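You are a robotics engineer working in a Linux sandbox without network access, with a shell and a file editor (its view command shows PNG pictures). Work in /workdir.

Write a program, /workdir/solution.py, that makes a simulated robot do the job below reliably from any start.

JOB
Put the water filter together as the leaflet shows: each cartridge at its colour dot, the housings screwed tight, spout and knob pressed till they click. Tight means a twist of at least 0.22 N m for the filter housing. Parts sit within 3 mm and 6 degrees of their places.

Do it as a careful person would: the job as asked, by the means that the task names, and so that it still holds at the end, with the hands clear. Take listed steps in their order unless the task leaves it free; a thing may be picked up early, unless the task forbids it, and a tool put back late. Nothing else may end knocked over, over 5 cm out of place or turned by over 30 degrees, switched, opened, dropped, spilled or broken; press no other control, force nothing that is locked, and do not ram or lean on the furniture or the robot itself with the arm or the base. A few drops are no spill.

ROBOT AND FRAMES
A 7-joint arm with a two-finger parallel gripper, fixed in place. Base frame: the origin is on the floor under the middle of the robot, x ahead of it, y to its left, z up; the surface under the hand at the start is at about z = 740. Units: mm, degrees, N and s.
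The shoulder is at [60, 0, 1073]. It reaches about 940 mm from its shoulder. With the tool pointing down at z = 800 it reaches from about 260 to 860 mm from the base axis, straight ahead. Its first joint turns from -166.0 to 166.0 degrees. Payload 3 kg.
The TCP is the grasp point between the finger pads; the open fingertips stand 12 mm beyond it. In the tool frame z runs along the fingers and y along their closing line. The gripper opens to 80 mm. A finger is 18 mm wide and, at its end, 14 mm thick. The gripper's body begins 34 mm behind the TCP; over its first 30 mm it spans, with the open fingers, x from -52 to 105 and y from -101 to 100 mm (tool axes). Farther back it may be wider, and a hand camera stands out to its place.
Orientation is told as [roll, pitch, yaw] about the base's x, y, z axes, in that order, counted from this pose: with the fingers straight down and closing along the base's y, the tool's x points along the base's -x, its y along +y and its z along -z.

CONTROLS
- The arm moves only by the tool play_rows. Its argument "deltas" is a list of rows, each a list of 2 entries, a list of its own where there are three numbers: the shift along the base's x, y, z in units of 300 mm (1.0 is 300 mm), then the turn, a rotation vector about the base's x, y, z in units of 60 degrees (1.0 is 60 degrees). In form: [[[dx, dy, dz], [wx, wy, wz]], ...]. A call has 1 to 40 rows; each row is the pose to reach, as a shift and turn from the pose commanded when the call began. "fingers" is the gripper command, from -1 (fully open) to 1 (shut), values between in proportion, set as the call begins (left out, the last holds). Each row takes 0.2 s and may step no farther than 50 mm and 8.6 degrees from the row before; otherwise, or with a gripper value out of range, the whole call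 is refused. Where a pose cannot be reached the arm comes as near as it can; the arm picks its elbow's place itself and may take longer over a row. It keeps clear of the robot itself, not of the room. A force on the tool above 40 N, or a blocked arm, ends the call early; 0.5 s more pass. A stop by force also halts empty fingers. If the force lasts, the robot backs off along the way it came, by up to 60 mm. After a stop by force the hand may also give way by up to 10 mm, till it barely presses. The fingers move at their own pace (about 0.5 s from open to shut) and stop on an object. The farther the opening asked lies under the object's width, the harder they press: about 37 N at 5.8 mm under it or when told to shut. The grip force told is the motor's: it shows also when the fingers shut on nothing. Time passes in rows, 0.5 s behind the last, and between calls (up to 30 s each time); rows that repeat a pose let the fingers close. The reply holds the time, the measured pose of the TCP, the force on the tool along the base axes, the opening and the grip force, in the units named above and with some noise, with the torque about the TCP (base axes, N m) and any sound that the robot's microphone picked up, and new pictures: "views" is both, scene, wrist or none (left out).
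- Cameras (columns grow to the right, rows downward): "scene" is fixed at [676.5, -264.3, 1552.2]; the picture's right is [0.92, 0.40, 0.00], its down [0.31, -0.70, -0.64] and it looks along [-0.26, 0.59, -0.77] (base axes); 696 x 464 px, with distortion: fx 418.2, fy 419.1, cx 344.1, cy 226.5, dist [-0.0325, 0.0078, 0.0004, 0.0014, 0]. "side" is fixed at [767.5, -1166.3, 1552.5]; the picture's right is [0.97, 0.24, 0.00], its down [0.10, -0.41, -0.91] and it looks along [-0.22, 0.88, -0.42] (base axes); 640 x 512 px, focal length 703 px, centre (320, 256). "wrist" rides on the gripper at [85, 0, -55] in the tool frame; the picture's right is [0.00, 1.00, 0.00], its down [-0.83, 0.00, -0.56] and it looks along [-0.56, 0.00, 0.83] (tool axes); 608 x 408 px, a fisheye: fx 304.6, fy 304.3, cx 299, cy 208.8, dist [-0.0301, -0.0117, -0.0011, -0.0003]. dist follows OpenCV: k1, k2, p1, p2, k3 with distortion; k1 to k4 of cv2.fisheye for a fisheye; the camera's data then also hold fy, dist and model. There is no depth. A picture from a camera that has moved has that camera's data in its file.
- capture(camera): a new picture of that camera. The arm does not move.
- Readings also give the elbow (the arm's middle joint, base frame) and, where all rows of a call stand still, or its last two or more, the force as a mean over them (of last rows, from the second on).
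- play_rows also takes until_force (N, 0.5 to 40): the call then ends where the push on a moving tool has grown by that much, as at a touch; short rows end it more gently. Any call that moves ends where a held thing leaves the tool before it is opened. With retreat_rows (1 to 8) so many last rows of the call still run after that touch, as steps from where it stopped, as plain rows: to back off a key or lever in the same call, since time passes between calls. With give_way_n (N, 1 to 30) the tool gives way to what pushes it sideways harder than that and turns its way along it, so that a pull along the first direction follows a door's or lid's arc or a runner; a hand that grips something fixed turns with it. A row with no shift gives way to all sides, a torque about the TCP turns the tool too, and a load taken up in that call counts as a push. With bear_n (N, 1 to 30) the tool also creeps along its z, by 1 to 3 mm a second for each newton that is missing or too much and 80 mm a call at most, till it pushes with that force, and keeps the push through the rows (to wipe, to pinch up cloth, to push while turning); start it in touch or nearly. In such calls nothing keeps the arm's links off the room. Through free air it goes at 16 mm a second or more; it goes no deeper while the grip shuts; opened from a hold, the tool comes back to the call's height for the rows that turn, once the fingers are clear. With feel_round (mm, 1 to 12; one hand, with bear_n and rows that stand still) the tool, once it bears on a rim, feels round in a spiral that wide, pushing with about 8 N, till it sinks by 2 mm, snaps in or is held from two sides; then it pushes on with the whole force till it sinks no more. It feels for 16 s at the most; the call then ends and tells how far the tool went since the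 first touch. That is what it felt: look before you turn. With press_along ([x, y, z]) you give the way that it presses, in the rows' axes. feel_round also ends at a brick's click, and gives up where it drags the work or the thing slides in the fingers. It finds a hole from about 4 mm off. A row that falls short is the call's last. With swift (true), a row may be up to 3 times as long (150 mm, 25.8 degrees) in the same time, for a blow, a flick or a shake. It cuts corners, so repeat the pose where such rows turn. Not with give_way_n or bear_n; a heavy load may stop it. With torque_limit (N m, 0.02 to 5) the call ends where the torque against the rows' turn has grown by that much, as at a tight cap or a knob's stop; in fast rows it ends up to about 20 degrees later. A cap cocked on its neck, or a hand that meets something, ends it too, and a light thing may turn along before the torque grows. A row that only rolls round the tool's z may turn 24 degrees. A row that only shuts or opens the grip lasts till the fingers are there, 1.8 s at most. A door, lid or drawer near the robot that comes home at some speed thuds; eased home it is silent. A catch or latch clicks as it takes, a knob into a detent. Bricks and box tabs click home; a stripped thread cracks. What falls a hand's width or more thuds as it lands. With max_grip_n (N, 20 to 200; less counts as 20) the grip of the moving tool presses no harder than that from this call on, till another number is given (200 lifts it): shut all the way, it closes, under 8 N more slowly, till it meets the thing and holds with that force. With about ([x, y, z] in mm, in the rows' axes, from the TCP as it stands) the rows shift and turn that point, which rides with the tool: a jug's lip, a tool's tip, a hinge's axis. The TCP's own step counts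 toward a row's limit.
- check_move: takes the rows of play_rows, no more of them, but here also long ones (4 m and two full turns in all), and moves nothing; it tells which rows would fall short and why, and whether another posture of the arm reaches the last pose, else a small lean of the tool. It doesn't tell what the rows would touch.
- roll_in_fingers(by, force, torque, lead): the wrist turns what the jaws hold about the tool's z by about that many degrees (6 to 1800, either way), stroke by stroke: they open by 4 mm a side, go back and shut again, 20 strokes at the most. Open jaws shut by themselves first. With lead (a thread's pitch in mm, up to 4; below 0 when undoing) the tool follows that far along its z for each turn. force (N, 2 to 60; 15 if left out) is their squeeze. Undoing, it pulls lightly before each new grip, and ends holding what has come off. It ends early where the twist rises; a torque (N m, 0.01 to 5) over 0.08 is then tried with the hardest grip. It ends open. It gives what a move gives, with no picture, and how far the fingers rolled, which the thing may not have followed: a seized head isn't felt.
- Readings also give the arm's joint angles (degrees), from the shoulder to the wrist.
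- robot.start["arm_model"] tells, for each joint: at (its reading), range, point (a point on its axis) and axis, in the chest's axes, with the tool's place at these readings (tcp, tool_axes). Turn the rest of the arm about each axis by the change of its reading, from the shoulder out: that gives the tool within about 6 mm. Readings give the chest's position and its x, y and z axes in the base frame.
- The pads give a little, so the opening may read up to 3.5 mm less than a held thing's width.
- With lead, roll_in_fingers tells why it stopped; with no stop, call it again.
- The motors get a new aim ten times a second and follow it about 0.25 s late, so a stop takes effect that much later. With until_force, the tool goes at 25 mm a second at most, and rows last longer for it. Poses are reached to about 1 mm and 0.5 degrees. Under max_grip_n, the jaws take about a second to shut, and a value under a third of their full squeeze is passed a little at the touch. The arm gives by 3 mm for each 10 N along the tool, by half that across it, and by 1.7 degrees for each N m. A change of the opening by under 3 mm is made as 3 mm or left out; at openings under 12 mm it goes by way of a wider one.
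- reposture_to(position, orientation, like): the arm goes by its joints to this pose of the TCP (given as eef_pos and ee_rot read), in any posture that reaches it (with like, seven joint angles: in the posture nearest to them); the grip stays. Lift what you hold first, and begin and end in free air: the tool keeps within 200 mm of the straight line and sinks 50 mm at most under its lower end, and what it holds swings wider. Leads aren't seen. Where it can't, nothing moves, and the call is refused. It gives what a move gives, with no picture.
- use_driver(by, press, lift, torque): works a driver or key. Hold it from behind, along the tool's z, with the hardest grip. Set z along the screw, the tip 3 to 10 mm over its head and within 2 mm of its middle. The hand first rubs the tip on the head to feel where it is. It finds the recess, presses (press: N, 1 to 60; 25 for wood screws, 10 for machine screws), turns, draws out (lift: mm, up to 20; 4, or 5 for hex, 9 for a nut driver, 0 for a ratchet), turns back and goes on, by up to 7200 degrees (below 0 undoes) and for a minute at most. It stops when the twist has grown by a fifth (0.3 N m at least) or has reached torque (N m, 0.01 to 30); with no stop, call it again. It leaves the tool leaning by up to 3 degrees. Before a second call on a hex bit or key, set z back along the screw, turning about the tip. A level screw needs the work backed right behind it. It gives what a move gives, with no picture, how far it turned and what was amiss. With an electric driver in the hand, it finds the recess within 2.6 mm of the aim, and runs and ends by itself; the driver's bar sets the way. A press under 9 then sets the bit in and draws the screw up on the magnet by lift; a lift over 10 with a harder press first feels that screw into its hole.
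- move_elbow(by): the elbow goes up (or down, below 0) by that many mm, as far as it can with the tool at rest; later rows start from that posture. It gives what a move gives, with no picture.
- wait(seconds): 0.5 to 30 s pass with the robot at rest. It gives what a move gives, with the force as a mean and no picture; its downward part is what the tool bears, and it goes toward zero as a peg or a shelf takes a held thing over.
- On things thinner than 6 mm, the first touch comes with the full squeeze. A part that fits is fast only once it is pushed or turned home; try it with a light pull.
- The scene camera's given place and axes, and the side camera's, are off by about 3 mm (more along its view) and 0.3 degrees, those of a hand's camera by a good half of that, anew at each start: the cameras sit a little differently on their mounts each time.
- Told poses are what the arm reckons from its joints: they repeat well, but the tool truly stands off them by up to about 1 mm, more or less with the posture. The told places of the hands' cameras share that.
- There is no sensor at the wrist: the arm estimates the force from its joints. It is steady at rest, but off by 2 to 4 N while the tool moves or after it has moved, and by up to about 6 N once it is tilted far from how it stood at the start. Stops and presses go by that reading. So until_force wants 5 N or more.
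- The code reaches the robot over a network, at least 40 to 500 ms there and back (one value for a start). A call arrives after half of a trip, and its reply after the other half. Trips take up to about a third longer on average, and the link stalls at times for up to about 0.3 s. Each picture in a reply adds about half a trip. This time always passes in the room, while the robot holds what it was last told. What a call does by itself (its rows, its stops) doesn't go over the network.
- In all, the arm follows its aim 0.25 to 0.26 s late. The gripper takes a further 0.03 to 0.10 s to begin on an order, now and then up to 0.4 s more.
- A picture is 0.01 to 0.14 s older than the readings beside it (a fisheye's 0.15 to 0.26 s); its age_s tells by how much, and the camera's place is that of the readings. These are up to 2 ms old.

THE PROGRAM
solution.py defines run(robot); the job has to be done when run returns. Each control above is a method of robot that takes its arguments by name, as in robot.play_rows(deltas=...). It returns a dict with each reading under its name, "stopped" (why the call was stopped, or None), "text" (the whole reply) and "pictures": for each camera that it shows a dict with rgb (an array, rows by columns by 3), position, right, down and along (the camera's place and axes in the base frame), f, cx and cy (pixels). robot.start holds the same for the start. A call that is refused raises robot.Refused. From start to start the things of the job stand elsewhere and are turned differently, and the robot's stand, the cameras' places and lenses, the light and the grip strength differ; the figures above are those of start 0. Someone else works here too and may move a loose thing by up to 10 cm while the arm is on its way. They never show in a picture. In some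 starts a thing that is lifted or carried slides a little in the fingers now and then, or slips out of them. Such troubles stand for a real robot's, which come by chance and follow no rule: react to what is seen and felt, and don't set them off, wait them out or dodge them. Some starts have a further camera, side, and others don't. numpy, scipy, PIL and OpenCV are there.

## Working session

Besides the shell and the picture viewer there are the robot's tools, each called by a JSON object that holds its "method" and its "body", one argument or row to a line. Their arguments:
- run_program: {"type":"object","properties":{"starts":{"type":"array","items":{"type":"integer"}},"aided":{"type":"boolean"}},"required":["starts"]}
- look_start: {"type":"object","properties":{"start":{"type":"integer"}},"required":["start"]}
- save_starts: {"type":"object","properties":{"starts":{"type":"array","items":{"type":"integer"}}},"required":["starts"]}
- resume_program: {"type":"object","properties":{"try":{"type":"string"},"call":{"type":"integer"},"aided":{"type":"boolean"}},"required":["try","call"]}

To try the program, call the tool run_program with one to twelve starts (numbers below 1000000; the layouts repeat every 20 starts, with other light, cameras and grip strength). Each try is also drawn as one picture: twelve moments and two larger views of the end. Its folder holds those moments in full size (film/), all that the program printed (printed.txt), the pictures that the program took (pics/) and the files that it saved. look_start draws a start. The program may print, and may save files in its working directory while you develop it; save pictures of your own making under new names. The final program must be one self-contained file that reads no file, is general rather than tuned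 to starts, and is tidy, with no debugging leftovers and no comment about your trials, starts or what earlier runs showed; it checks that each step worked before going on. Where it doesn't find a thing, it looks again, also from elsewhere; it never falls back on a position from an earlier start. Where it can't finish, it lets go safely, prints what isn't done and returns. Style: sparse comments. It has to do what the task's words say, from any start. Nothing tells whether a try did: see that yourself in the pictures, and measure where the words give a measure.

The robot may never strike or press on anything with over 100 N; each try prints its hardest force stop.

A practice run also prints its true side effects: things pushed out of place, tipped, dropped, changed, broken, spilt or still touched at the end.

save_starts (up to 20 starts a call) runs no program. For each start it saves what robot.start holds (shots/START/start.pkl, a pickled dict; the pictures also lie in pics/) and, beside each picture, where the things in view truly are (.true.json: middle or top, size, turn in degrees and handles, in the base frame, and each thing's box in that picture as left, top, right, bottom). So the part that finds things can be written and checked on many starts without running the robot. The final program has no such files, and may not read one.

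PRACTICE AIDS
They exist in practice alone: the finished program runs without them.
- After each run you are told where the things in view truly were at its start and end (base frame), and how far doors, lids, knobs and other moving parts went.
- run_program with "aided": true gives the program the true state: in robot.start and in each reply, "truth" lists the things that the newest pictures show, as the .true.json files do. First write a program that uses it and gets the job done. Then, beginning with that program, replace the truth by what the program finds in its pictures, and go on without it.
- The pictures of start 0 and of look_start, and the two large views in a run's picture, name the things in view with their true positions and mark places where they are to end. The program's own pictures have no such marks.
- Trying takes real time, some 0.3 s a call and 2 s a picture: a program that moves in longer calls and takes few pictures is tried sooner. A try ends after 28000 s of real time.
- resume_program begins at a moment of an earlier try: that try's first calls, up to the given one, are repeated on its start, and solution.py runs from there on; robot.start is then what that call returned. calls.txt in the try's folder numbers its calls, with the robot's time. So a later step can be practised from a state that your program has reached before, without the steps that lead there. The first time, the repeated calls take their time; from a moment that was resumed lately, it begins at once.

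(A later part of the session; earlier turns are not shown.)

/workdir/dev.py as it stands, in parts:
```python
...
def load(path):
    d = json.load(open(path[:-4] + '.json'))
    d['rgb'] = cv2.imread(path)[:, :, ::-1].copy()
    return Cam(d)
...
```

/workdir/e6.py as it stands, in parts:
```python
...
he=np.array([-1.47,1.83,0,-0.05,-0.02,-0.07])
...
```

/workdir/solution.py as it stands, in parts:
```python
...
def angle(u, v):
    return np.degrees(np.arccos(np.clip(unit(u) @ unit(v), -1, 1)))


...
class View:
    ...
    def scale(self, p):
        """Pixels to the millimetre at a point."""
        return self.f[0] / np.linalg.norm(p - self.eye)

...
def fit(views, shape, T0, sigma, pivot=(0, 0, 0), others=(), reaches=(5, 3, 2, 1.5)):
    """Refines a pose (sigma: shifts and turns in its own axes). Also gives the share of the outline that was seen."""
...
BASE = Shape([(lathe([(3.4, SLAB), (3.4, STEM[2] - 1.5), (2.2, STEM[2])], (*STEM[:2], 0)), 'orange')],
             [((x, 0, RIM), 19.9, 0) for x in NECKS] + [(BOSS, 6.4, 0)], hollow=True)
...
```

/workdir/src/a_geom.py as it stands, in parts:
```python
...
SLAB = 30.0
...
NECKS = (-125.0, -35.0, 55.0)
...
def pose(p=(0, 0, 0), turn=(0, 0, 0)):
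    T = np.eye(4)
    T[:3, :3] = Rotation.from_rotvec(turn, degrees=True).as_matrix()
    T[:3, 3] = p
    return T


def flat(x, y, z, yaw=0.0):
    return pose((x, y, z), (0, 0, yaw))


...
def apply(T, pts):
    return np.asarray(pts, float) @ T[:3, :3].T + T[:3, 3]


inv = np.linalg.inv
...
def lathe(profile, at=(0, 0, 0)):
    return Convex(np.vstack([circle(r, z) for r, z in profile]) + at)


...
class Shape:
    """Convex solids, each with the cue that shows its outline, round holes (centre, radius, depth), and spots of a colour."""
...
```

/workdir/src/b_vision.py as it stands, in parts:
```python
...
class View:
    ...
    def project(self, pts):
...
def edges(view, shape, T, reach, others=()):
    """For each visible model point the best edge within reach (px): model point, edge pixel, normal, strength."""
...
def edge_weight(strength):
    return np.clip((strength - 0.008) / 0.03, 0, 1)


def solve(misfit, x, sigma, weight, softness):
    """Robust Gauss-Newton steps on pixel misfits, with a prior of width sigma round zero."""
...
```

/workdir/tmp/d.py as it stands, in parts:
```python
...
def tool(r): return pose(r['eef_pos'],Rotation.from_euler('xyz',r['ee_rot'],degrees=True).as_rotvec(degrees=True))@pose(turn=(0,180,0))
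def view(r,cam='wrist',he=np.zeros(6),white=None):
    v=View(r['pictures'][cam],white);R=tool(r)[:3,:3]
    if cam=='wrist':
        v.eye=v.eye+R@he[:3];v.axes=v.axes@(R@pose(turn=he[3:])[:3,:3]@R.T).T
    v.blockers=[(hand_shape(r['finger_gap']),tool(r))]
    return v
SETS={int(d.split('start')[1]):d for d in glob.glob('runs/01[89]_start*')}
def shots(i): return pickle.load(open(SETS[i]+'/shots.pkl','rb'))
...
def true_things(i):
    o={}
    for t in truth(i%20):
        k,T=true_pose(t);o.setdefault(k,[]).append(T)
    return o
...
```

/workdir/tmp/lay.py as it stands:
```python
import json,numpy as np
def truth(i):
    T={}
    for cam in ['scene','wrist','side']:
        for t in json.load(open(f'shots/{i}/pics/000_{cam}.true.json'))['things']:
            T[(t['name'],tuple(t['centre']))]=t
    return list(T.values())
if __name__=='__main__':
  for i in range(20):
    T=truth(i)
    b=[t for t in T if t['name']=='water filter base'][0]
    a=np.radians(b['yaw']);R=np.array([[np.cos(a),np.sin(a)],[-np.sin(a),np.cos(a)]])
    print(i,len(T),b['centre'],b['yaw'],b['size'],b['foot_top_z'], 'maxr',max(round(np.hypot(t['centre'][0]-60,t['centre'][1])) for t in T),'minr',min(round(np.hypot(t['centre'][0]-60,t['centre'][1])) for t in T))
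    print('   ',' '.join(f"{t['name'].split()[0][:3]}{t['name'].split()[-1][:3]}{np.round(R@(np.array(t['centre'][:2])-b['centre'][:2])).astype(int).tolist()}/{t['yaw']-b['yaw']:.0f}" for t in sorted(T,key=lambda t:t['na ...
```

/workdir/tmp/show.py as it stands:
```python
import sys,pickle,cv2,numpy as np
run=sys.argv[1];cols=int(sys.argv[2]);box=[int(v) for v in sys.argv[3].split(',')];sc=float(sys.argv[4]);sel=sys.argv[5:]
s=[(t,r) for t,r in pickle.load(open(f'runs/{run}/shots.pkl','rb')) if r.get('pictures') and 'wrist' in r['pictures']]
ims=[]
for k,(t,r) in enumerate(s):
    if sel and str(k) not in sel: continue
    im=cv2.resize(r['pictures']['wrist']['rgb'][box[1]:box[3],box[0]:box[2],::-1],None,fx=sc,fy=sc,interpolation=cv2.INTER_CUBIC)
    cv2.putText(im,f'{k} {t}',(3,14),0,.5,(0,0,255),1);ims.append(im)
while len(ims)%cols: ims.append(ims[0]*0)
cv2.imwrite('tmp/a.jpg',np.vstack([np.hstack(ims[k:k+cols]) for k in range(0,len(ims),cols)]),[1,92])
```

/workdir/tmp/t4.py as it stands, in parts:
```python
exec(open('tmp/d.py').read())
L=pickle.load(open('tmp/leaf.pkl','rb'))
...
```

```bash
cd /workdir; cat e6.py | head -50; cat > tmp/t5.py <<'E'
exec(open('tmp/d.py').read())
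def shape(g): return Shape([(lathe([(3.4, SLAB), (3.4, g[8] - 1.5), (2.2, g[8])], (g[6],g[7], 0)), 'orange')],[((x, 0, g[0]), g[1], 0) for x in NECKS] + [((g[2],g[3],g[4]), g[5], 0)], hollow=True)
import copy
res=[]
for i in SETS:
    S=[r for t,r in shots(i) if t=='base'];B0=true_things(i)['base'][0]
    V=[view(r) for r in S];R=[tool(r)[:3,:3] for r in S]
    def mounted(x):
        o=[]
        for v,r in zip(V,R):
            u=copy.copy(v);u.eye=v.eye+r@x[:3];u.axes=v.axes@(r@pose(turn=x[3:6])[:3,:3]@r.T).T;o.append(u)
        return o
    x=np.zeros(9)
    for reach in (8,5,3,2,1.5):
        place=lambda x:B0@flat(x[6],x[7],0,x[8])
        seen=[edges(v,BASE,place(x),reach) for v in mounted(x)]
        w=edge_weight(np.concatenate([m[3] for m in seen]))
        def misfit(x): return np.concatenate([((v.project(apply(place(x), m[0])) - m[1]) * m[2]).sum(1) for v, m in zip(mounted(x), seen)])
        x=solve(misfit,x,np.array([2,2,2,.3,.3,.3,5,5,2]),w,reach/3)
    r=misfit(x);L=np.vstack([m[0] for m in seen])
    print(i,x.round(2),'sup',np.mean(w*(abs(r)<1)).round(2),'mad',np.median(abs(r)).round(2),'mean neck',np.median(r[L[:,0]<100]).round(2),'boss',np.median(r[(L[:,0]>100)&(L[:,1]>0)]).round(2))
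    vs=mounted(x);T=place(x)
    o=[]
    for sh in (Shape(BASE.solids),Shape([(lathe([(1,0),(1,1)],(135,20,0)),None)],BASE.holes[3:])):
        U,q=fit(vs,sh,T,[1,1,1,0,0,0]);o+=list((inv(T)@U)[:3,3])
    print('    stem,boss',np.round(o,2),' per view',[(inv(T)@fit([v],BASE,T,[2,2,0,0,0,1])[0])[:2,3].round(1).tolist() for v in vs])
    res.append(np.r_[x,o])
print(np.mean(res,0).round(2),np.std(res,0).round(2))
pickle.dump({i:r for i,r in zip(SETS,res)},open('tmp/he.pkl','wb'))
E
python tmp/t5.py
```

```text
import pickle
def brief(tag, r):
    extra = [l for l in r['text'].split('\n') if l.split(':')[0] not in ('time', 'eef_pos', 'ee_rot', 'ft_force', 'mean force', 'moment', 'finger_gap', 'grasp_force', 'joint angles', 'elbow', 'chest position', 'chest axes', "joints allow a turn about the tool's z of")]
    print(tag, r['time'], r['eef_pos'], r['ee_rot'], 'F', r.get('mean force', r['ft_force']), 'M', r['moment'][2], 'gap', r['finger_gap'], *extra)
def measured(r): return pose(r['eef_pos'],Rotation.from_euler('xyz',r['ee_rot'],degrees=True).as_rotvec(degrees=True))@pose(turn=(0,180,0))
he=np.array([-1.47,1.83,0,-0.05,-0.02,-0.07])
BASE_T=flat(414.95,-32.28,740,-78.22)
class X:
    def __init__(s, robot):
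        s.robot=robot; s.r=robot.start; s.aim=measured(s.r); s.shots=[]
        s.things=pickle.loads(pickle.dumps(robot.start.get('truth', [])))
    @property
    def now(s): return measured(s.r)
    def go(s,T,step=45,hold=1,gap=None,tag=None,**kw):
        d=T[:3,3]-s.aim[:3,3]; w=Rotation.from_matrix(T[:3,:3]@s.aim[:3,:3].T).as_rotvec(degrees=True)
        n=int(max(1,np.ceil(np.linalg.norm(d)/step),np.ceil(np.linalg.norm(w)/8)))
        rows=[[(d*min(k,n)/n/300).tolist(),(w*min(k,n)/n/60).tolist()] for k in range(1,n+hold+1)]
        if gap is not None: kw['fingers']=1-gap/40
        s.r=s.robot.play_rows(deltas=rows,**kw)
        s.aim=s.now if s.r['stopped'] or 'bear_n' in kw else T
        if tag or s.r['stopped']: brief(tag,s.r)
        return s.r
    def jump(s,p,yaw,lean=0):
        T=tool_pose(p,yaw,lean); az=heading(np.array(p[:2])-[60,0])
        rpy=Rotation.from_matrix((T@pose(turn=(0,180,0)))[:3,:3]).as_euler('xyz',degrees=True)
        s.r=s.robot.reposture_to(position=list(map(float,p)),orientation=rpy.tolist(),like=[az,0,0,130,0,50,-45+wrap(az-yaw+45)])
        s.aim=T
    def exact(s,T):
        s.go(T,step=20)
        for _ in range(2):
            e=T[:3,3]-s.now[:3,3]
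            if np.linalg.norm(e[:2])<.15: break
            s.go(shifted(s.aim,e))
    def look(s,tag):
        r=s.go(s.aim,hold=0,views='wrist'); s.shots.append((tag,r)); s.r=r
        v=View(r['pictures']['wrist']);R=s.now[:3,:3]
        v.eye=v.eye+R@he[:3];v.axes=v.axes@(R@pose(turn=he[3:])[:3,:3]@R.T).T
        v.blockers=[(hand_shape(r['finger_gap']),s.now)]
        return v
    def truth(s,name,near):
        c=[t for t in s.r['truth'] if t['name']==name]
        if not c: return print('no truth')
        t=min(c,key=lambda t:np.linalg.norm(np.array(t['centre'][:2])-near[:2]))
        print('TRUTH',name,apply(inv(BASE_T),t['centre']).round(1),t['tilt'],round(t['yaw']+78.2))
    def pick(s,kind,xy,z,yaw,height,gap,off=(0,0),lean=0,close=0,force=25):
        sh=SHAPES[kind]; T=flat(*xy,z,yaw)
        s.go(shifted(s.aim,(0,0,1010-s.aim[2,3])))
        s.jump((*xy,1010),yaw,lean)
        s.go(tool_pose(apply(T,(*off,max(height+35,sh.height+22))),yaw,lean),gap=gap,hold=2)
        T,q=fit([s.look(kind+' near')],sh,T,[3,3,.3,0,0,0])
17 [-1.31  1.39  0.04 -0.16 -0.1  -0.16 -0.45 -0.22 -0.22] sup 0.94 mad 0.25 mean neck -0.11 boss -0.23
    stem,boss [ 0.18 -0.62 -0.3   0.13  0.36 -0.35]  per view [[-0.2, -0.2], [-0.1, 0.2], [-0.2, 0.0], [0.0, -0.0], [0.0, -0.0], [0.0, 0.1]]
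19 [-2.46 -0.85  1.68  0.06 -0.22  0.09  0.11 -0.8   0.2 ] sup 0.93 mad 0.27 mean neck -0.17 boss -0.27
    stem,boss [ 0.32 -0.64 -0.23  0.04  0.21 -0.13]  per view [[-0.1, -0.1], [0.0, -0.1], [-0.3, 0.2], [0.0, 0.0], [-0.0, -0.0], [0.0, 0.0]]
2 [-0.21 -0.1  -0.08  0.05  0.04  0.4  -0.46 -0.87 -0.35] sup 0.95 mad 0.33 mean neck -0.01 boss -0.28
    stem,boss [-0.05 -0.56 -0.5   0.06  0.34 -0.48]  per view [[0.7, 0.4], [0.3, 0.2], [0.2, 0.3], [-0.0, 0.0], [-0.2, -0.0], [-0.1, -0.1]]
8 [-0.18  0.34 -0.65  0.13 -0.09  0.05 -0.73  0.09 -0.06] sup 0.94 mad 0.24 mean neck -0.12 boss -0.24
    stem,boss [ 0.22 -0.76 -0.2   0.05  0.1  -0.15]  per view [[-0.1, -0.2], [-0.0, -0.0], [-0.2, -0.2], [-0.0, 0.1], [-0.0, -0.1], [0.1, 0.1]]
6 [-0.3   0.12 -0.64 -0.12 -0.31  0.14 -0.74 -1.04  0.23] sup 0.95 mad 0.24 mean neck -0.09 boss -0.12
    stem,boss [ 0.01 -0.68  0.05 -0.04  0.32  0.06]  per view [[-0.0, 0.3], [0.0, 0.4], [0.1, 0.1], [-0.0, -0.0], [-0.0, -0.1], [0.0, -0.0]]
0 [ 1.93  1.05 -1.67 -0.02 -0.02  0.1  -0.29 -1.12 -0.33] sup 0.9 mad 0.39 mean neck -0.35 boss -0.48
    stem,boss [ 0.11 -0.53 -0.4   0.13  0.28 -0.14]  per view [[-0.7, -0.1], [-0.0, 0.2], [-0.4, 0.3], [0.0, 0.0], [-0.0, -0.1], [0.1, 0.0]]
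13 [ 1.13 -0.82 -0.99 -0.07 -0.1   0.03  0.29 -0.46  0.24] sup 0.9 mad 0.34 mean neck -0.26 boss -0.51
    stem,boss [ 0.11 -0.57 -0.08  0.06  0.19 -0.09]  per view [[-0.2, 0.1], [-0.1, 0.2], [-0.1, 0.2], [-0.1, 0.0], [0.0, -0.1], [0.1, 0.1]]
10 [ 0.27 -0.43  0.6  -0.21 -0.13 -0.44  0.68 -0.45  0.22] sup 0.94 mad 0.27 mean neck -0.18 boss -0.28
    stem,boss [ 0.36 -0.69 -0.2   0.33  0.45 -0.26]  per view [[0.1, 0.1], [-0.1, 0.2], [-0.0, 0.2], [-0.0, -0.1], [0.1, -0.0], [-0.1, 0.0]]
16 [ 0.46 -0.57  1.16 -0.25 -0.14  0.14 -1.05 -0.72 -0.6 ] sup 0.93 mad 0.33 mean neck -0.26 boss -0.42
    stem,boss [ 0.03 -0.66 -0.37  0.19  0.36 -0.14]  per view [[-0.1, -0.1], [0.1, 0.2], [-0.2, 0.1], [0.0, 0.0], [-0.0, -0.0], [0.0, -0.0]]
11 [ 0.22  1.97 -0.78 -0.17 -0.3  -0.06  1.03  0.58  0.48] sup 0.94 mad 0.25 mean neck -0.14 boss -0.28
    stem,boss [ 0.08 -0.77 -0.1   0.06  0.19  0.01]  per view [[0.0, -0.1], [-0.1, 0.1], [0.0, 0.0], [-0.0, -0.0], [0.0, -0.0], [0.0, 0.0]]
[-0.05  0.21 -0.13 -0.08 -0.14  0.03 -0.16 -0.5  -0.02  0.14 -0.65 -0.23
  0.1   0.28 -0.17] [1.15 0.92 0.98 0.12 0.11 0.21 0.64 0.51 0.33 0.13 0.08 0.16 0.1  0.1
 0.15]
```

```bash
cd /workdir; sed -n '/^def run/,$p' e6.py; cut -c1-260 runs/009_start17/printed.txt; python - <<'E'
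import pickle
S=pickle.load(open('/workdir/runs/017_start17/shots.pkl','rb'))
r=S[-2][1];print([k for k in r]);print(r['text'])
E
```

```text
def run(robot):
    s=X(robot)
    seals=[(306,264),(397,255),(489,245)]
    for k in range(3):
        neck=apply(BASE_T,(NECKS[k],0,RIM))
        if k<2: H=s.pick('seal',seals[k],752,84,11,20,off=(0,26),force=20)
        else: H=s.pick('seal',seals[k],752,84,9,66,close=40,force=20)
        H,goal,v=s.over('seal',H,neck,11.8,25,refit=k<2)
        B,q=fit([v],BASE,BASE_T,[1,1,.3,0,0,.1],others=[(SHAPES['seal'],s.now@H)]); print('base',(inv(BASE_T)@B)[:3,3].round(2),q)
        goal[:3,3]=apply(B,(NECKS[k],0,RIM))
        if k==1: goal=goal@pose((0,24,0),(8,0,0))@pose((0,-24,0))
        s.exact(shifted(goal@inv(H),(0,0,10)))
        s.go(shifted(s.aim,(0,0,-20)),step=2,until_force=5,tag='down')
        print('ring at',apply(inv(BASE_T),(s.now@H)[:3,3]).round(1))
        s.look('touch')
        s.go(s.aim,gap=12 if k<2 else 58,hold=4,tag='open')
        s.look('open')
        s.go(shifted(s.aim,(0,0,40)),step=10)
        s.look('after'); s.truth('housing seal',neck)
    s.done()
grip 11.7 [279.4, 268.3, 764.0] [0.3, 0.0, 84.2] F [-1.32, -2.29, 12.33] M -0.04 gap 4.6
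in hand [0.13 1.76 0.53] [ 0.03  0.21 -0.  ] 0.75
base [-0.34 -0.25  0.07] 0.8968253968253969
down 22.1 [384.8, 114.4, 796.6] [0.3, -0.3, 11.9] F [-0.6, 1.1, 1.0] M -0.05 gap 4.6 stopped in row 7: the force on the tool changed by as much as was asked; the commanded pose now lies on the row's line, as far along as the tool got
ring at [-125.2   -0.5   45. ]
open 24.5 [384.8, 114.6, 796.6] [0.3, -0.3, 11.9] F [-0.74, 1.34, -0.33] M -0.05 gap 11.5
TRUTH housing seal [-124.8    0.5   43. ] 1 0
None 37.1 [373.8, 257.5, 768.4] [-1.2, 0.3, 83.8] F [-0.5, 0.2, 2.4] M -0.09 gap 19.7 stops so far: 1, the hardest at 42 N stopped in row 2: the force on the tool passed its limit at 42 N (the readings are from after the stop); the commanded pose is now the me
grip 39.5 [373.8, 258.4, 767.6] [-1.0, 0.1, 83.8] F [-0.64, 1.71, 1.15] M -0.01 gap 0.0 stops so far: 1, the hardest at 42 N
in hand [ 0.35  0.07 -0.02] [ 0.32 -0.08 -0.  ] 0.04
base [ 0.12 -0.07  0.09] 0.9790794979079498
down 52.3 [404.4, 25.6, 797.7] [6.7, 0.3, 11.4] F [-1.4, -0.3, 0.8] M -0.06 gap 0.0 stops so far: 1, the hardest at 42 N stopped in row 8: the force on the tool changed by as much as was asked; the commanded pose now lies on the row's line, as far along as the
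ring at [-35.6   0.2  38.9]
open 54.9 [404.4, 26.0, 798.1] [6.7, 0.3, 11.4] F [-0.88, 2.15, 1.16] M 0.0 gap 11.5 stops so far: 1, the hardest at 42 N
TRUTH housing seal [-124.8    0.5   43. ] 1 0
grip 69.8 [489.9, 243.7, 761.4] [0.1, 0.0, 84.1] F [-0.09, -0.6, -0.57] M -0.04 gap 39.1 stops so far: 1, the hardest at 42 N
base [ 0.39 -0.51  0.18] 0.8944205866585919
down 82.1 [424.5, -87.2, 796.5] [0.1, 0.0, 12.0] F [-0.8, 0.6, 0.8] M -0.07 gap 38.6 stops so far: 1, the hardest at 42 N stopped in row 5: the force on the tool changed by as much as was asked; the commanded pose now lies on the row's line, as far along as th
ring at [55.3 -1.3 47.1]
open 84.6 [424.6, -87.2, 796.5] [0.2, -0.1, 12.0] F [-0.48, 0.44, 0.53] M -0.07 gap 57.5 stops so far: 1, the hardest at 42 N
TRUTH housing seal [-124.8    0.5   43. ] 1 0
['stopped', 'text', 'time', 'eef_pos', 'ee_rot', 'ft_force', 'mean force', 'moment', 'finger_gap', 'grasp_force', 'joint angles', 'elbow', "joints allow a turn about the tool's z of", 'chest position', 'chest axes', 'truth', 'pictures']
time: 195.0
eef_pos: [462.3, -160.8, 910.6]
ee_rot: [0.2, 0.2, -168.2]
ft_force: [-7.2, 2.4, 15.2]
mean force: [-7.36, 2.43, 15.31]
moment: [-0.07, -0.03, -0.01]
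finger_gap: 10.1
grasp_force: 33.0
joint angles: [-119.5, 25.9, 93.9, 147.4, -40.8, 41.9, -184.4]
elbow: [65.9, -156.1, 1360.1]
joints allow a turn about the tool's z of: [320.0, -40.0]
chest position: [-0.3, 0.1, 1073.0]
chest axes: [[1.0, 0.0, 0.0004], [0.0, 1.0, -0.0001], [-0.0004, 0.0001, 1.0]]
```

```bash
cd /workdir; python tmp/show.py 009_start17 4 0,0,608,408 0.75
```

```text
(no output)
```

View /workdir/tmp/a.jpg

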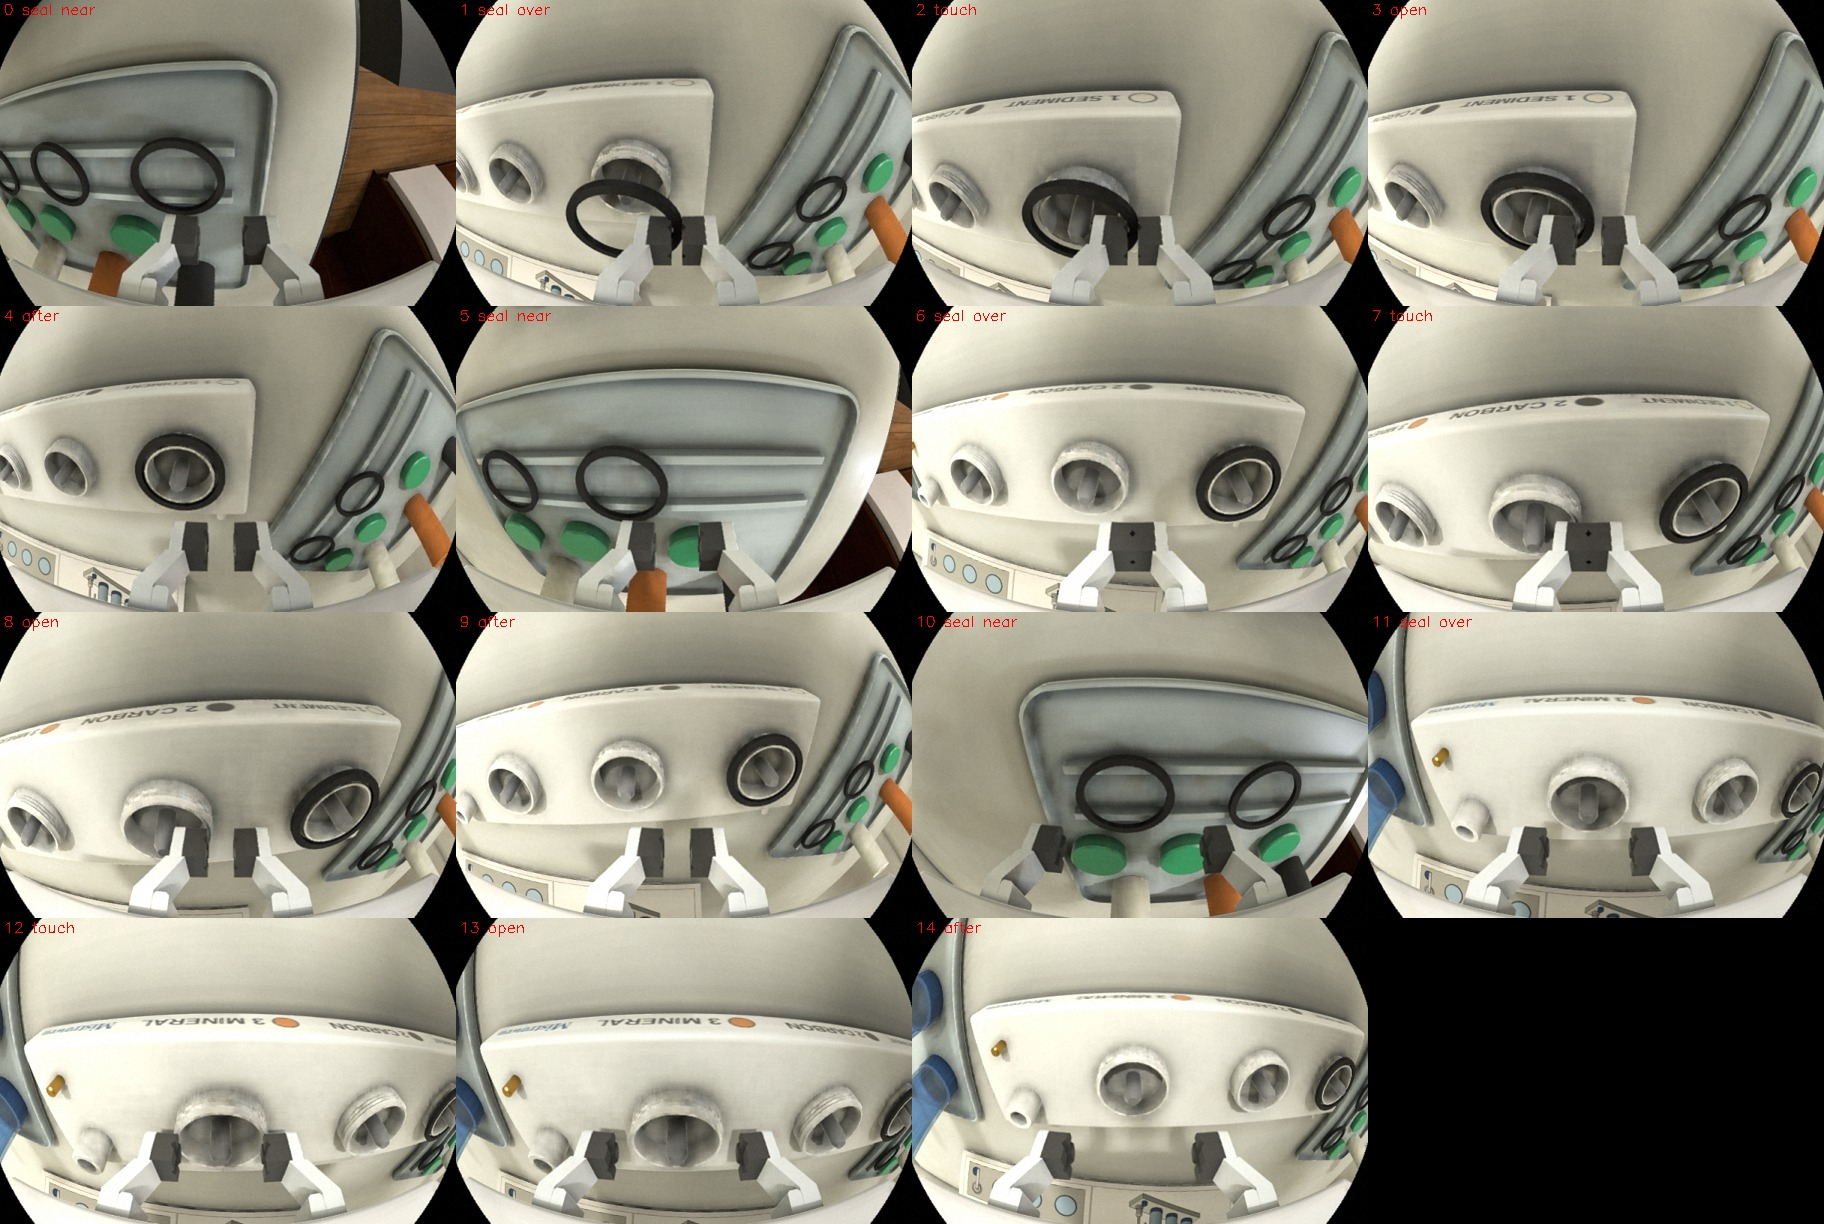

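```bash
cd /workdir; cat > src/a_geom.py <<'E'
"""Puts the water filter together in the order of its leaflet."""
from collections import namedtuple
from itertools import permutations

import cv2
import numpy as np
from numpy.linalg import inv, norm
from scipy.ndimage import gaussian_filter1d
from scipy.spatial import ConvexHull
from scipy.spatial.transform import Rotation

UP = np.array([0.0, 0.0, 1.0])


class Trouble(Exception):
    """A step did not work out."""


# ---------------------------------------------------------------- geometry

def pose(p=(0, 0, 0), turn=(0, 0, 0)):
    T = np.eye(4)
    T[:3, :3] = Rotation.from_rotvec(turn, degrees=True).as_matrix()
    T[:3, 3] = p
    return T


def flat(x, y, z, yaw=0.0):
    return pose((x, y, z), (0, 0, yaw))


def tool_pose(p, yaw, lean=0.0):
    """Fingers down; at yaw 0 the camera looks along +x, and a lean tips the hand toward the camera."""
    return flat(*p, yaw) @ pose(turn=(0, 180 - lean, 0))


def raised(T, dz):
    return pose((0, 0, dz)) @ T


def apply(T, pts):
    return np.asarray(pts, float) @ T[:3, :3].T + T[:3, 3]


def rotvec(T):
    return Rotation.from_matrix(T[:3, :3]).as_rotvec(degrees=True)


def unit(v):
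    return v / (norm(v, axis=-1, keepdims=True) + 1e-12)


def wrap(deg):
    return (deg + 180) % 360 - 180


def heading(v):
    return np.degrees(np.arctan2(v[1], v[0]))


def apart(T, U):
    return norm(T[:2, 3] - U[:2, 3])


def circle(r, z, n=48):
    a = np.arange(n) * 2 * np.pi / n
    return np.c_[r * np.cos(a), r * np.sin(a), np.full(n, float(z))]


def grid(xs, ys=(0,), zs=(0,)):
    return np.stack(np.meshgrid(xs, ys, zs), -1).reshape(-1, 3).astype(float)


def square(reach, step):
    line = np.arange(-reach, reach + 1e-6, step)
    return grid(line, line)


class Convex:
    def __init__(self, verts):
        self.verts = np.asarray(verts, float)
        self.planes = np.unique(ConvexHull(self.verts).equations.round(5), axis=0)
        self.mid = self.verts.mean(0)
        self.radius = norm(self.verts - self.mid, axis=1).max()

    def hides(self, eye, pts, grow=0.0):
        """Which lines from the eye to the points pass through this solid."""
        d = pts - eye
        out = np.zeros(len(pts), bool)
        near = norm(np.cross(unit(d), self.mid - eye), axis=1) < self.radius + grow
        if near.any():
            rate = d[near] @ self.planes[:, :3].T
            rate[np.abs(rate) < 1e-9] = 1e-9
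            t = (grow - self.planes[:, 3] - self.planes[:, :3] @ eye) / rate
            enter = np.where(rate < 0, t, 0).max(1)
            out[near] = enter < np.where(rate > 0, t, 1).min(1).clip(max=1)
        return out

    def outline(self, eye, spacing):
        """Points of the silhouette, with tangents and outward directions."""
        along = unit(self.mid - eye)
        u = unit(np.cross(along, (0.3, 0.5, 0.81)))
        d = self.verts - eye
        image = np.c_[d @ u, d @ np.cross(along, u)] / (d @ along)[:, None]
        loop = self.verts[cv2.convexHull((1e3 * image).astype(np.float32), returnPoints=False)[:, 0]]
        loop = np.vstack([loop, loop[:1]])
        s = np.r_[0, np.cumsum(norm(np.diff(loop, axis=0), axis=1))]
        at = np.arange(0, s[-1], spacing)
        pts, ahead, behind = (np.stack([np.interp((at + k) % s[-1], s, c) for c in loop.T], 1) for k in (0, 0.7, -0.7))
        return pts, unit(ahead - behind), unit(pts - self.mid)

    def column(self):
        """Points round the room that this solid and all beneath it take up."""
        ring = self.outline(self.mid + 3000 * UP, 4)[0] * (1, 1, 0)
        return np.vstack([ring + z * UP for z in np.arange(self.verts[:, 2].max(), 0, -8)])


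def lathe(profile, at=(0, 0, 0)):
    return Convex(np.vstack([circle(r, z) for r, z in profile]) + at)


def pipe(a, b, r):
    a, b = np.array(a, float), np.array(b, float)
    ring = Rotation.align_vectors([b - a], [UP])[0].apply(circle(r, 0, 16))
    return Convex(np.vstack([a + ring, b + ring]))


class Shape:
    """Convex solids and round holes (centre, radius, depth), each with the cue that shows its edge."""

    def __init__(self, solids, holes=(), colour=None, spots=(), hollow=False, bulk=None):
        self.solids, self.holes, self.colour, self.spots, self.hollow = solids, holes, colour, spots, hollow
        self.verts = np.vstack([solid.verts for solid, _ in solids])
        self.height = self.verts[:, 2].max()
        self.reach = norm(np.ptp(self.verts, axis=0)) / 2
        self.bulk = np.vstack([solid.column() for solid, _ in solids]) if bulk is None else bulk

    def hides(self, eye, pts, grow=0.0, skip=None):
        out = np.zeros(len(pts), bool)
        for solid, _ in self.solids:
            if solid is not skip:
                out |= solid.hides(eye, pts, grow)
        return out

    def contour(self, eye, spacing):
        """Visible edges as (cue, points, tangents, directions in which the cue falls)."""
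        parts = []
        for solid, cue in self.solids:
            if cue:
                pts, tangent, out = solid.outline(eye, spacing)
                keep = ~self.hides(eye, pts, 0.2, skip=solid)
                parts.append((cue, pts[keep], tangent[keep], out[keep]))
        for centre, r, depth, cue in self.holes:
            radial = circle(1, 0, max(14, int(2 * np.pi * r / spacing)))
            pts = centre + r * radial
            keep = ~self.hides(eye, pts + 0.5 * UP)
            pts[radial @ (eye - centre) < r, 2] -= depth
            parts.append((cue, pts[keep], np.cross(UP, radial)[keep], -radial[keep]))
        return [part for part in parts if len(part[1])]
E
cat > src/b_vision.py <<'E'


# ---------------------------------------------------------------- pictures

CUES = {'light': (1 / 3, 1 / 3, 1 / 3), 'dark': (-1 / 3, -1 / 3, -1 / 3), 'orange': (0.7, 0, -0.7),
        'green': (-0.7, 1, -0.3), 'blue': (-1, 0, 1)}
# Tests on the logarithms of red over green, blue over green, and green over the picture's white.
COLOURS = {'green': lambda r, b, v: (r < -0.4) & (b < -0.12),
           'orange': lambda r, b, v: (r > 0.3) & (b < -0.35) & (v > -1.1),
           'blue': lambda r, b, v: (b - r > 0.2) & (b > 0.05),
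           'deep blue': lambda r, b, v: (b - r > 0.55) & (b > 0.25),
           'black': lambda r, b, v: (abs(r) < 0.2) & (abs(b) < 0.2) & (v < -0.62),
           'white': lambda r, b, v: (abs(r) < 0.1) & (abs(b + 0.05) < 0.1) & (v > -0.55),
           'grey': lambda r, b, v: (abs(r) < 0.15) & (abs(b) < 0.15) & (v > -0.75),
           'slate': lambda r, b, v: (b - r > 0.035) & (b - r < 0.25)}


class View:
    """A picture of the hand's fisheye camera, with the tool's pose and the hand that hides part of it."""

    def __init__(self, pic, tool, hand, white=None):
        self.told = np.array(pic['position'], float), np.array([pic['right'], pic['down'], pic['along']], float)
        self.eye, self.axes = self.told
        self.tool, self.hand = tool, hand
        self.f = np.array([pic['f'], pic['fy']], float)
        self.c = np.array([pic['cx'], pic['cy']], float)
        self.dist = np.array(pic['dist'], float)
        rgb = np.asarray(pic['rgb'], np.float32)
        grey = rgb.mean(2)
        lo, hi = np.percentile(grey, (60, 90))
        self.white = np.median(rgb[(grey >= lo) & (grey <= hi)], axis=0)
        tint = self.white if white is None else white * self.white.mean() / white.mean()
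        self.rgb = (rgb / tint).astype(np.float32)
        self.size = np.array(grey.shape[::-1])
        self.fields = {}

    def mounted(self, error):
        """Corrects the camera's place by a shift and a turn in the tool's axes."""
        R = self.tool[:3, :3]
        self.eye = self.told[0] + R @ error[:3]
        self.axes = self.told[1] @ (R @ pose(turn=error[3:6])[:3, :3] @ R.T).T
        return self

    def project(self, pts):
        q = (pts - self.eye) @ self.axes.T
        r = np.hypot(q[..., 0], q[..., 1]) + 1e-9
        t = np.minimum(np.arctan2(r, q[..., 2]), 1.5)
        t2, k = t * t, self.dist
        s = t * (1 + t2 * (k[0] + t2 * (k[1] + t2 * (k[2] + t2 * k[3])))) / r
        return q[..., :2] * s[..., None] * self.f + self.c

    def inside(self, px, margin=3):
        framed = ((px > margin) & (px < self.size - 1 - margin)).all(-1)
        return framed & (norm(px - self.c, axis=-1) < 0.49 * self.size[0] - margin)

    def visible(self, pts, others=()):
        ok = self.inside(self.project(pts))
        for shape, T in [(self.hand, self.tool), *others]:
            if ok.any() and not shape.hollow:
                back = inv(T)
                ok[ok] = ~shape.hides(apply(back, self.eye), apply(back, pts[ok] + 2.5 * unit(self.eye - pts[ok])), 0.5)
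        return ok

    def sample(self, px, image=None):
        px = np.asarray(px, np.float32)
        rows = px.reshape(-1, px.shape[-2], 2)
        out = cv2.remap(self.rgb if image is None else image, rows[..., 0], rows[..., 1], cv2.INTER_LINEAR)
        return out.reshape(*px.shape[:-1], -1)

    def tones(self, pts):
        r, g, b = np.moveaxis(np.log(self.sample(self.project(pts)) + 0.01), -1, 0)
        return r - g, b - g, g

    def field(self, cue, blur):
        """The direction in which a cue falls, saturated; for 'any', an edge's doubled angle."""
        if (cue, blur) not in self.fields:
            soft = cv2.GaussianBlur(np.log(self.rgb + 0.15), (0, 0), blur)
            dy, dx = np.array(np.gradient(soft, axis=(0, 1))) * -blur
            if cue == 'any':
                xx, xy, yy = (dx * dx).mean(2), (dx * dy).mean(2), (dy * dy).mean(2)
                field = np.dstack([xx - yy, 2 * xy]) / (xx + yy + 0.012 ** 2)[..., None]
            else:
                field = np.dstack([dx @ CUES[cue], dy @ CUES[cue]])
                field /= np.sqrt((field ** 2).sum(2, keepdims=True) + 0.012 ** 2)
            self.fields[cue, blur] = field.astype(np.float32)
        return self.fields[cue, blur]

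    def scale(self, p):
        """Pixels to the millimetre at a point."""
        return self.f[0] / norm(p - self.eye)

    def trace(self, shape, T, spacing, others):
        """A shape's visible edges as (cue, share of all its edges, own points, pixels, tangents, normals)."""
        parts = shape.contour(apply(inv(T), self.eye), spacing)
        count = sum(len(part[1]) for part in parts)
        for cue, local, tangent, out in parts:
            keep = self.visible(apply(T, local), others)
            if keep.any():
                px, ahead, outside = (self.project(apply(T, (local + 0.1 * d)[keep])) for d in (0, tangent, out))
                t = unit(ahead - px)
                n = t[:, ::-1] * (1, -1)
                yield cue, 1 / count, local[keep], px, t, n * np.sign(((outside - px) * n).sum(1, keepdims=True))


def edges(view, shape, T, reach, others=()):
    """For each visible point of a shape the best edge within reach (px): point, edge pixel, normal, weight."""
    found = [(np.zeros((0, 3)), np.zeros((0, 2)), np.zeros((0, 2)), np.zeros(0))]
    steps = np.arange(-reach - 2.5, reach + 2.51, 0.5)
    s = steps[4:-4]
    for cue, _, local, px, t, n in view.trace(shape, T, np.clip(3 / view.scale(T[:3, 3]), 1.2, 5), others):
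        line = px[:, None] + steps[:, None] * n[:, None]
        colour = sum(view.sample(line + k * t[:, None]) for k in (-1, 0, 1)) / 3
        slope = -2 * gaussian_filter1d(colour, 1.3, axis=1, order=1)[:, 4:-4]
        g = norm(slope, axis=2) / 1.7 if cue == 'any' else slope @ np.array(CUES[cue])
        peak = (g[:, 1:-1] >= g[:, :-2]) & (g[:, 1:-1] > g[:, 2:])
        merit = np.where(peak, np.sqrt(g[:, 1:-1].clip(0)) * np.exp(-0.5 * (s[1:-1] / reach) ** 2), 0)
        i, row = merit.argmax(1) + 1, np.arange(len(px))
        a, b, c = g[row, i - 1], g[row, i], g[row, i + 1]
        offset = s[i] + np.clip(0.25 * (a - c) / np.minimum(a - 2 * b + c, -1e-9), -0.5, 0.5)
        found.append((local, px + offset[:, None] * n, n, (merit.max(1) > 0) * np.clip((b - 0.008) / 0.03, 0, 1)))
    return [np.concatenate(column) for column in zip(*found)]


def align(state, shape, sigma, reaches, others=()):
    """Finds the x, of prior width sigma, for which state(x) = (views, pose) lays a shape on its edges.

    Also gives the share of the outline that then has an edge."""
    sigma = np.array(sigma, float)
    x, free = np.zeros(len(sigma)), np.flatnonzero(sigma)
    prior = 1 / sigma[free] ** 2

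    def misfit(x):
        views, T = state(x)
        return np.concatenate([((v.project(apply(T, pts)) - px) * n).sum(1) for v, (pts, px, n, _) in zip(views, seen)])

    for reach in reaches:
        views, T = state(x)
        seen = [edges(v, shape, T, reach, others) for v in views]
        weight = np.concatenate([found[3] for found in seen])
        if len(weight) < 10:
            return 0 * x, 0.0
        for _ in range(4):
            r = misfit(x)
            J = np.stack([(misfit(x + 0.01 * np.eye(len(x))[k]) - r) / 0.01 for k in free], 1)
            w = weight / (1 + (3 * r / reach) ** 2) / max(1.0, reach / 3) ** 2
            x[free] -= np.linalg.solve(J.T @ (w[:, None] * J) + np.diag(prior), J.T @ (w * r) + prior * x[free])
    return x, float(np.mean(weight * (np.abs(misfit(x)) < 1.2)))


def fit(views, shape, T, sigma, others=(), pivot=(0, 0, 0), reaches=(5, 3, 2, 1.5)):
    """Refines a pose by shifts and turns in its own axes."""
    before, after = T @ pose(pivot), inv(pose(pivot))
    x, support = align(lambda x: (views, before @ pose(x[:3], x[3:]) @ after), shape, sigma, reaches, others)
    return before @ pose(x[:3], x[3:]) @ after, support


def likeness(views, shape, T, shifts, blur, others=()):
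    """How well outline and colour agree with the pictures (up to 1), at T moved by each shift."""
    paint = np.ones(len(shifts))
    if shape.colour:
        spots = apply(T, shape.spots) + shifts[:, None]
        right = [COLOURS[shape.colour](*v.tones(spots)) for v in views]
        if np.any(right, axis=0).mean(1).max() < 0.3:
            return 0 * paint
        seen = np.array([v.visible(spots.reshape(-1, 3), others).reshape(spots.shape[:2]) for v in views])
        paint = np.clip((seen & right).mean(2).sum(0) / np.maximum(seen.mean(2).sum(0), 0.3) / 0.6, 0, 1)
    total, weight = np.zeros((2, len(shifts)))
    for view in views:
        for cue, share, local, _, _, n in view.trace(shape, T, shape.reach / 9, others):
            if cue == 'any':
                n = np.c_[n[:, 0] ** 2 - n[:, 1] ** 2, 2 * n[:, 0] * n[:, 1]]
            px = view.project(apply(T, local) + shifts[:, None])
            ok = view.inside(px)
            total += share * (ok * (view.sample(px, view.field(cue, blur)) * n).sum(2)).sum(1)
            weight += share * ok.sum(1)
    return paint * total / np.maximum(weight, 0.5)


def search(views, shape, places, turns=(np.eye(4),), blur=1.5, others=()):
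    """Ranks the poses that the places and turns give, best first, as (likeness, pose)."""
    cells = np.unique((places - places.min(0)) // max(40, shape.reach), axis=0, return_inverse=True)[1].ravel()
    found = []
    for cell in range(cells.max() + 1):
        group = places[cells == cell]
        middle = group.mean(0)
        for turn in turns:
            scores = likeness(views, shape, pose(middle) @ turn, group - middle, blur, others)
            found.append((scores.max(), pose(group[scores.argmax()]) @ turn))
    return sorted(found, key=lambda hit: -hit[0])


def yaws(middle, reach, step):
    return [flat(0, 0, 0, middle + d) for d in np.arange(-reach, reach + 1e-6, step)]


def attitude(T):
    return pose(turn=rotvec(T))
E
cat > src/c_parts.py <<'E'


# ---------------------------------------------------------------- the kit

TABLE = 740.0
TRAY_FLOOR, TRAY_RIM, RAIL_LINE = 4.0, 12.0, -51.0
HOLDER = (105.0, -52.0, 6.0)
# Places on the filter's base: from the middle of its foot, x along it, y to its back.
SLAB, NECK_TOP, BOSS_TOP, STEM_TOP = 30.0, 44.0, 52.0, 42.0
NECKS = ((-125.0, 0.0), (-35.0, 0.0), (55.0, 0.0))
BOSS, STEM = (135.1, 20.25), (143.1, -26.65)
DOTS = [(x - 35, -50, 15) for x, _ in NECKS]


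def cartridge(cue, colour):
    body = lathe([(17.5, 0), (18.5, 1), (18.5, 98.5), (17, 100)])
    return Shape([(body, cue)], [((0, 0, 100), 6.0, 0, 'light')], colour, circle(12, 100, 5))


def tray(length, width, rails=()):
    corners = square(1, 2) * (length / 2 - 16, width / 2 - 16, 0)
    rim, wall = (Convex(np.vstack([c + circle(r, z - d, 16) for c in corners for d in (0, 1)]))
                 for r, z in ((16, TRAY_RIM), (11, TRAY_RIM - 1.5)))
    bars = [(Convex(grid((-124, 124), (y - 3, y + 3), (TRAY_RIM - 0.5, TRAY_RIM))), 'light') for y in rails]
    bulk = np.vstack([solid.column() for solid in (rim, wall, *(bar for bar, _ in bars))])
    spots = square(1, 1) * (length / 2 - 20, width / 2 - 20, 0) + TRAY_FLOOR * UP
    return Shape([(Convex(rim.verts - UP), 'blue'), *bars], (), 'slate', spots, hollow=True, bulk=bulk)


GOOSENECK = [(0, 0, 54), *[(27 - 27 * np.cos(a), 0, 131 + 27 * np.sin(a)) for a in np.linspace(0, np.pi, 7)], (54, 0, 114)]
SHEET = grid(np.linspace(-205, 205, 30), np.linspace(0, 1, 30)) @ [(1, 0, 0), (0, 134, 274), (0, 0, 0)]
SHAPES = {
    'seal': Shape([(lathe([(27.5, 0), (28, 0.5), (28, 3.5), (27.5, 4)]), 'dark')], [((0, 0, 4), 24, 4, 'dark')],
                  'black', circle(26, 3, 8), hollow=True),
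    'sediment cartridge': cartridge('any', 'white'),
    'carbon cartridge': cartridge('dark', 'black'),
    'mineral cartridge': cartridge('orange', 'orange'),
    'cap': Shape([(lathe([(21.6, 0), (21.6, 10.6), (20.1, 12.2)]), 'green')], (), 'green', circle(13, 12, 5)),
    'housing': Shape([(lathe([(28.4, 0), (28.4, 18)]), 'blue'), (lathe([(27.3, 17), (26.6, 117), (21.5, 122.5)]), 'any')],
                     (), 'blue', circle(14, 122, 5)),
    'knob': Shape([(lathe([(12.4, 0), (12.4, 17.5), (11.2, 19)]), 'blue')], (), 'deep blue', circle(6, 19, 5)),
    'trim ring': Shape([(lathe([(17.8, 0), (17.8, 7.8), (14.2, 12)]), None)], [((0, 0, 12), 11.6, 0, 'light')],
                       'grey', circle(13, 12, 6)),
    'spout': Shape([(lathe([(13, 16), (13, 46), (5, 54)]), 'any'),
                    *[(pipe(a, b, 5), 'any') for a, b in zip(GOOSENECK, GOOSENECK[1:])]]),
    'cartridge tray': tray(288, 228, (RAIL_LINE - 18, RAIL_LINE + 18)),
    'housing tray': tray(288, 197),
    'leaflet': Shape([(Convex(np.vstack([SHEET, SHEET + (0, 1, 0)])), 'any')], hollow=True, bulk=SHEET),
}
CARTRIDGES = ('sediment cartridge', 'carbon cartridge', 'mineral cartridge')
PACKED = {'cartridge tray': (*CARTRIDGES, 'cap', 'seal'), 'housing tray': ('housing', 'spout', 'knob', 'trim ring')}

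# width between the pads, opening on the way down, grip point and lean in the part's axes,
# height of its foot where it meets its seat and where it is home, least likeness that counts as seen
Part = namedtuple('Part', 'count width opening grip lean entry home sure')
PARTS = {
    'seal': Part(3, 4.5, 16, (0, 26, 11), 0, NECK_TOP, SLAB, 0.55),
    **{kind: Part(1, 37, 52, (0, 0, 85), 0, 54, SLAB, 0.55) for kind in CARTRIDGES},
    'cap': Part(3, 43.2, 52, (0, 0, 15), 0, 130, 121, 0.6),
    'housing': Part(3, 55, 67, (0, 0, 108), 0, 133, 40, 0.5),
    'knob': Part(1, 25.2, 35, (0, 0, 16), 0, STEM_TOP, 30.5, 0.6),
    'trim ring': Part(1, 35, 44, (0, 0, 15), 8, BOSS_TOP, SLAB, 0.65),
    'spout': Part(1, 10.1, 26, (1.8, 0, 138), 15, BOSS_TOP, 36, 0.35),
}
SCREWED_HOME = 34.0


def assembly(fitted):
    """The filter's base with the parts (kind, pose on the base) that are on it."""
    def taken(xy, *kinds):
        return any(kind in kinds and norm(T[:2, 3] - xy) < 10 for kind, T in fitted)

    solids = [(Convex(grid((-170, 170), (-50, 50), (0, SLAB - 0.5))), None),
              (lathe([(11, SLAB), (11, BOSS_TOP)], (*BOSS, 0)), None)]
    solids += [(lathe([(23, SLAB), (23, NECK_TOP)], (*xy, 0)), None) for xy in NECKS]
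    holes = [((*xy, NECK_TOP), 19.9, 0, 'light') for xy in NECKS if not taken(xy, 'housing', *CARTRIDGES)]
    if not taken(BOSS, 'spout'):
        holes.append(((*BOSS, BOSS_TOP), 6.4, 0, 'light'))
    if not taken(STEM, 'knob'):
        solids.append((lathe([(3.4, SLAB), (3.4, STEM_TOP - 1.5), (2.2, STEM_TOP)], (*STEM, 0)), 'orange'))
    for kind, T in fitted:
        if kind == 'housing' or not taken(T[:2, 3], 'housing'):
            firm = kind in ('seal', 'housing', 'knob')
            solids += [(Convex(apply(T, solid.verts)), cue if firm else None) for solid, cue in SHAPES[kind].solids]
    return Shape(solids, holes)


def hand_boxes(gap):
    """The fingers, the body, the camera and the wrist as (low corner, high corner) in the tool's axes."""
    g = gap / 2
    boxes = [((-w, w), sorted((s * g, s * (g + t))), zs) for s in (1, -1) for w, t, zs in ((9, 14, (-12, 12)), (12, 28, (-34, -12)))]
    boxes += [((-31, 31), (-101, 101), (-105, -34)), ((-52, -30), (-21, 21), (-80, -38)),
              ((30, 105), (-25, 25), (-85, -34)), ((-52, 52), (-52, 52), (-300, -105))]
    return np.array(boxes, float).transpose(0, 2, 1)


def hand_shape(gap):
    return Shape([(Convex(grid(*(box + [[-0.7], [0.7]]).T)), None) for box in hand_boxes(gap)[:5]], bulk=())
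E
cat > src/d_arm.py <<'E'


# ---------------------------------------------------------------- the arm

SHOULDER = np.array([60.0, 0.0, 1073.0])
TRAVEL = 1000.0
STILL = ((0, 0, 0), (0, 0, 0))


def roll_needed(T):
    """The last joint's angle at a pose, with the elbow upright."""
    return wrap(heading(T[:3, 3] - SHOULDER) - heading(T[:3, 1]) + 135) - 45


def overreach(T):
    """By how much the wrist would be too far from the shoulder."""
    flange = T[:3, 3] - 207 * T[:3, 2] - SHOULDER
    return norm(flange - 88 * unit(flange - (flange @ T[:3, 2]) * T[:3, 2])) - 703


def within_reach(T):
    while overreach(T) > 0:
        T = pose(5 * unit((SHOULDER - T[:3, 3]) * (1, 1, 0))) @ T
    return T


def at_height(T, z):
    return raised(T, z - T[2, 3])


class Arm:
    def __init__(self, robot):
        self.robot, self.reply = robot, robot.start
        self.clicked = False

    @property
    def pose(self):
        turn = Rotation.from_euler('xyz', self.reply['ee_rot'], degrees=True).as_rotvec(degrees=True)
        return pose(self.reply['eef_pos'], turn) @ pose(turn=(0, 180, 0))

    @property
    def gap(self):
        return self.reply['finger_gap']

    @property
    def roll(self):
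        return self.reply['joint angles'][6]

    def rows(self, steps, gap=None, **options):
        """Plays (shift, turn) steps, in mm and degrees from where the tool is; tells whether they all ran."""
        if gap is not None:
            options['fingers'] = 1 - gap / 40
        deltas = [[(np.array(d) / 300).tolist(), (np.array(w) / 60).tolist()] for d, w in steps]
        self.reply = self.robot.play_rows(deltas=deltas, **options)
        self.clicked |= any(sound in str(self.reply.get('heard')) for sound in ('snap', 'click'))
        return not self.reply['stopped']

    def fingers(self, gap):
        self.rows([STILL] * (6 if gap == 0 else 3), gap=gap, max_grip_n=60)

    def move(self, goal, step=45, spin=0.0, **options):
        """A straight move with eased ends; spin is the part of the turn that is made about the vertical."""
        start = self.pose
        shift = goal[:3, 3] - start[:3, 3]
        rest = rotvec(flat(0, 0, 0, -spin) @ goal @ inv(start))
        count = int(np.ceil(max(norm(shift) / step, (abs(spin) + norm(rest)) / 8, 1)))
        speed = np.r_[0.33, 0.67, np.ones(count - 2), 0.67, 0.33] if count > 2 else np.ones(count)
        shares = np.cumsum(speed) / speed.sum()
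        for part in np.array_split(shares, np.ceil(max(len(shares) / 38, abs(spin) / 150))):
            now = self.pose
            steps = [(start[:3, 3] + s * shift - now[:3, 3],
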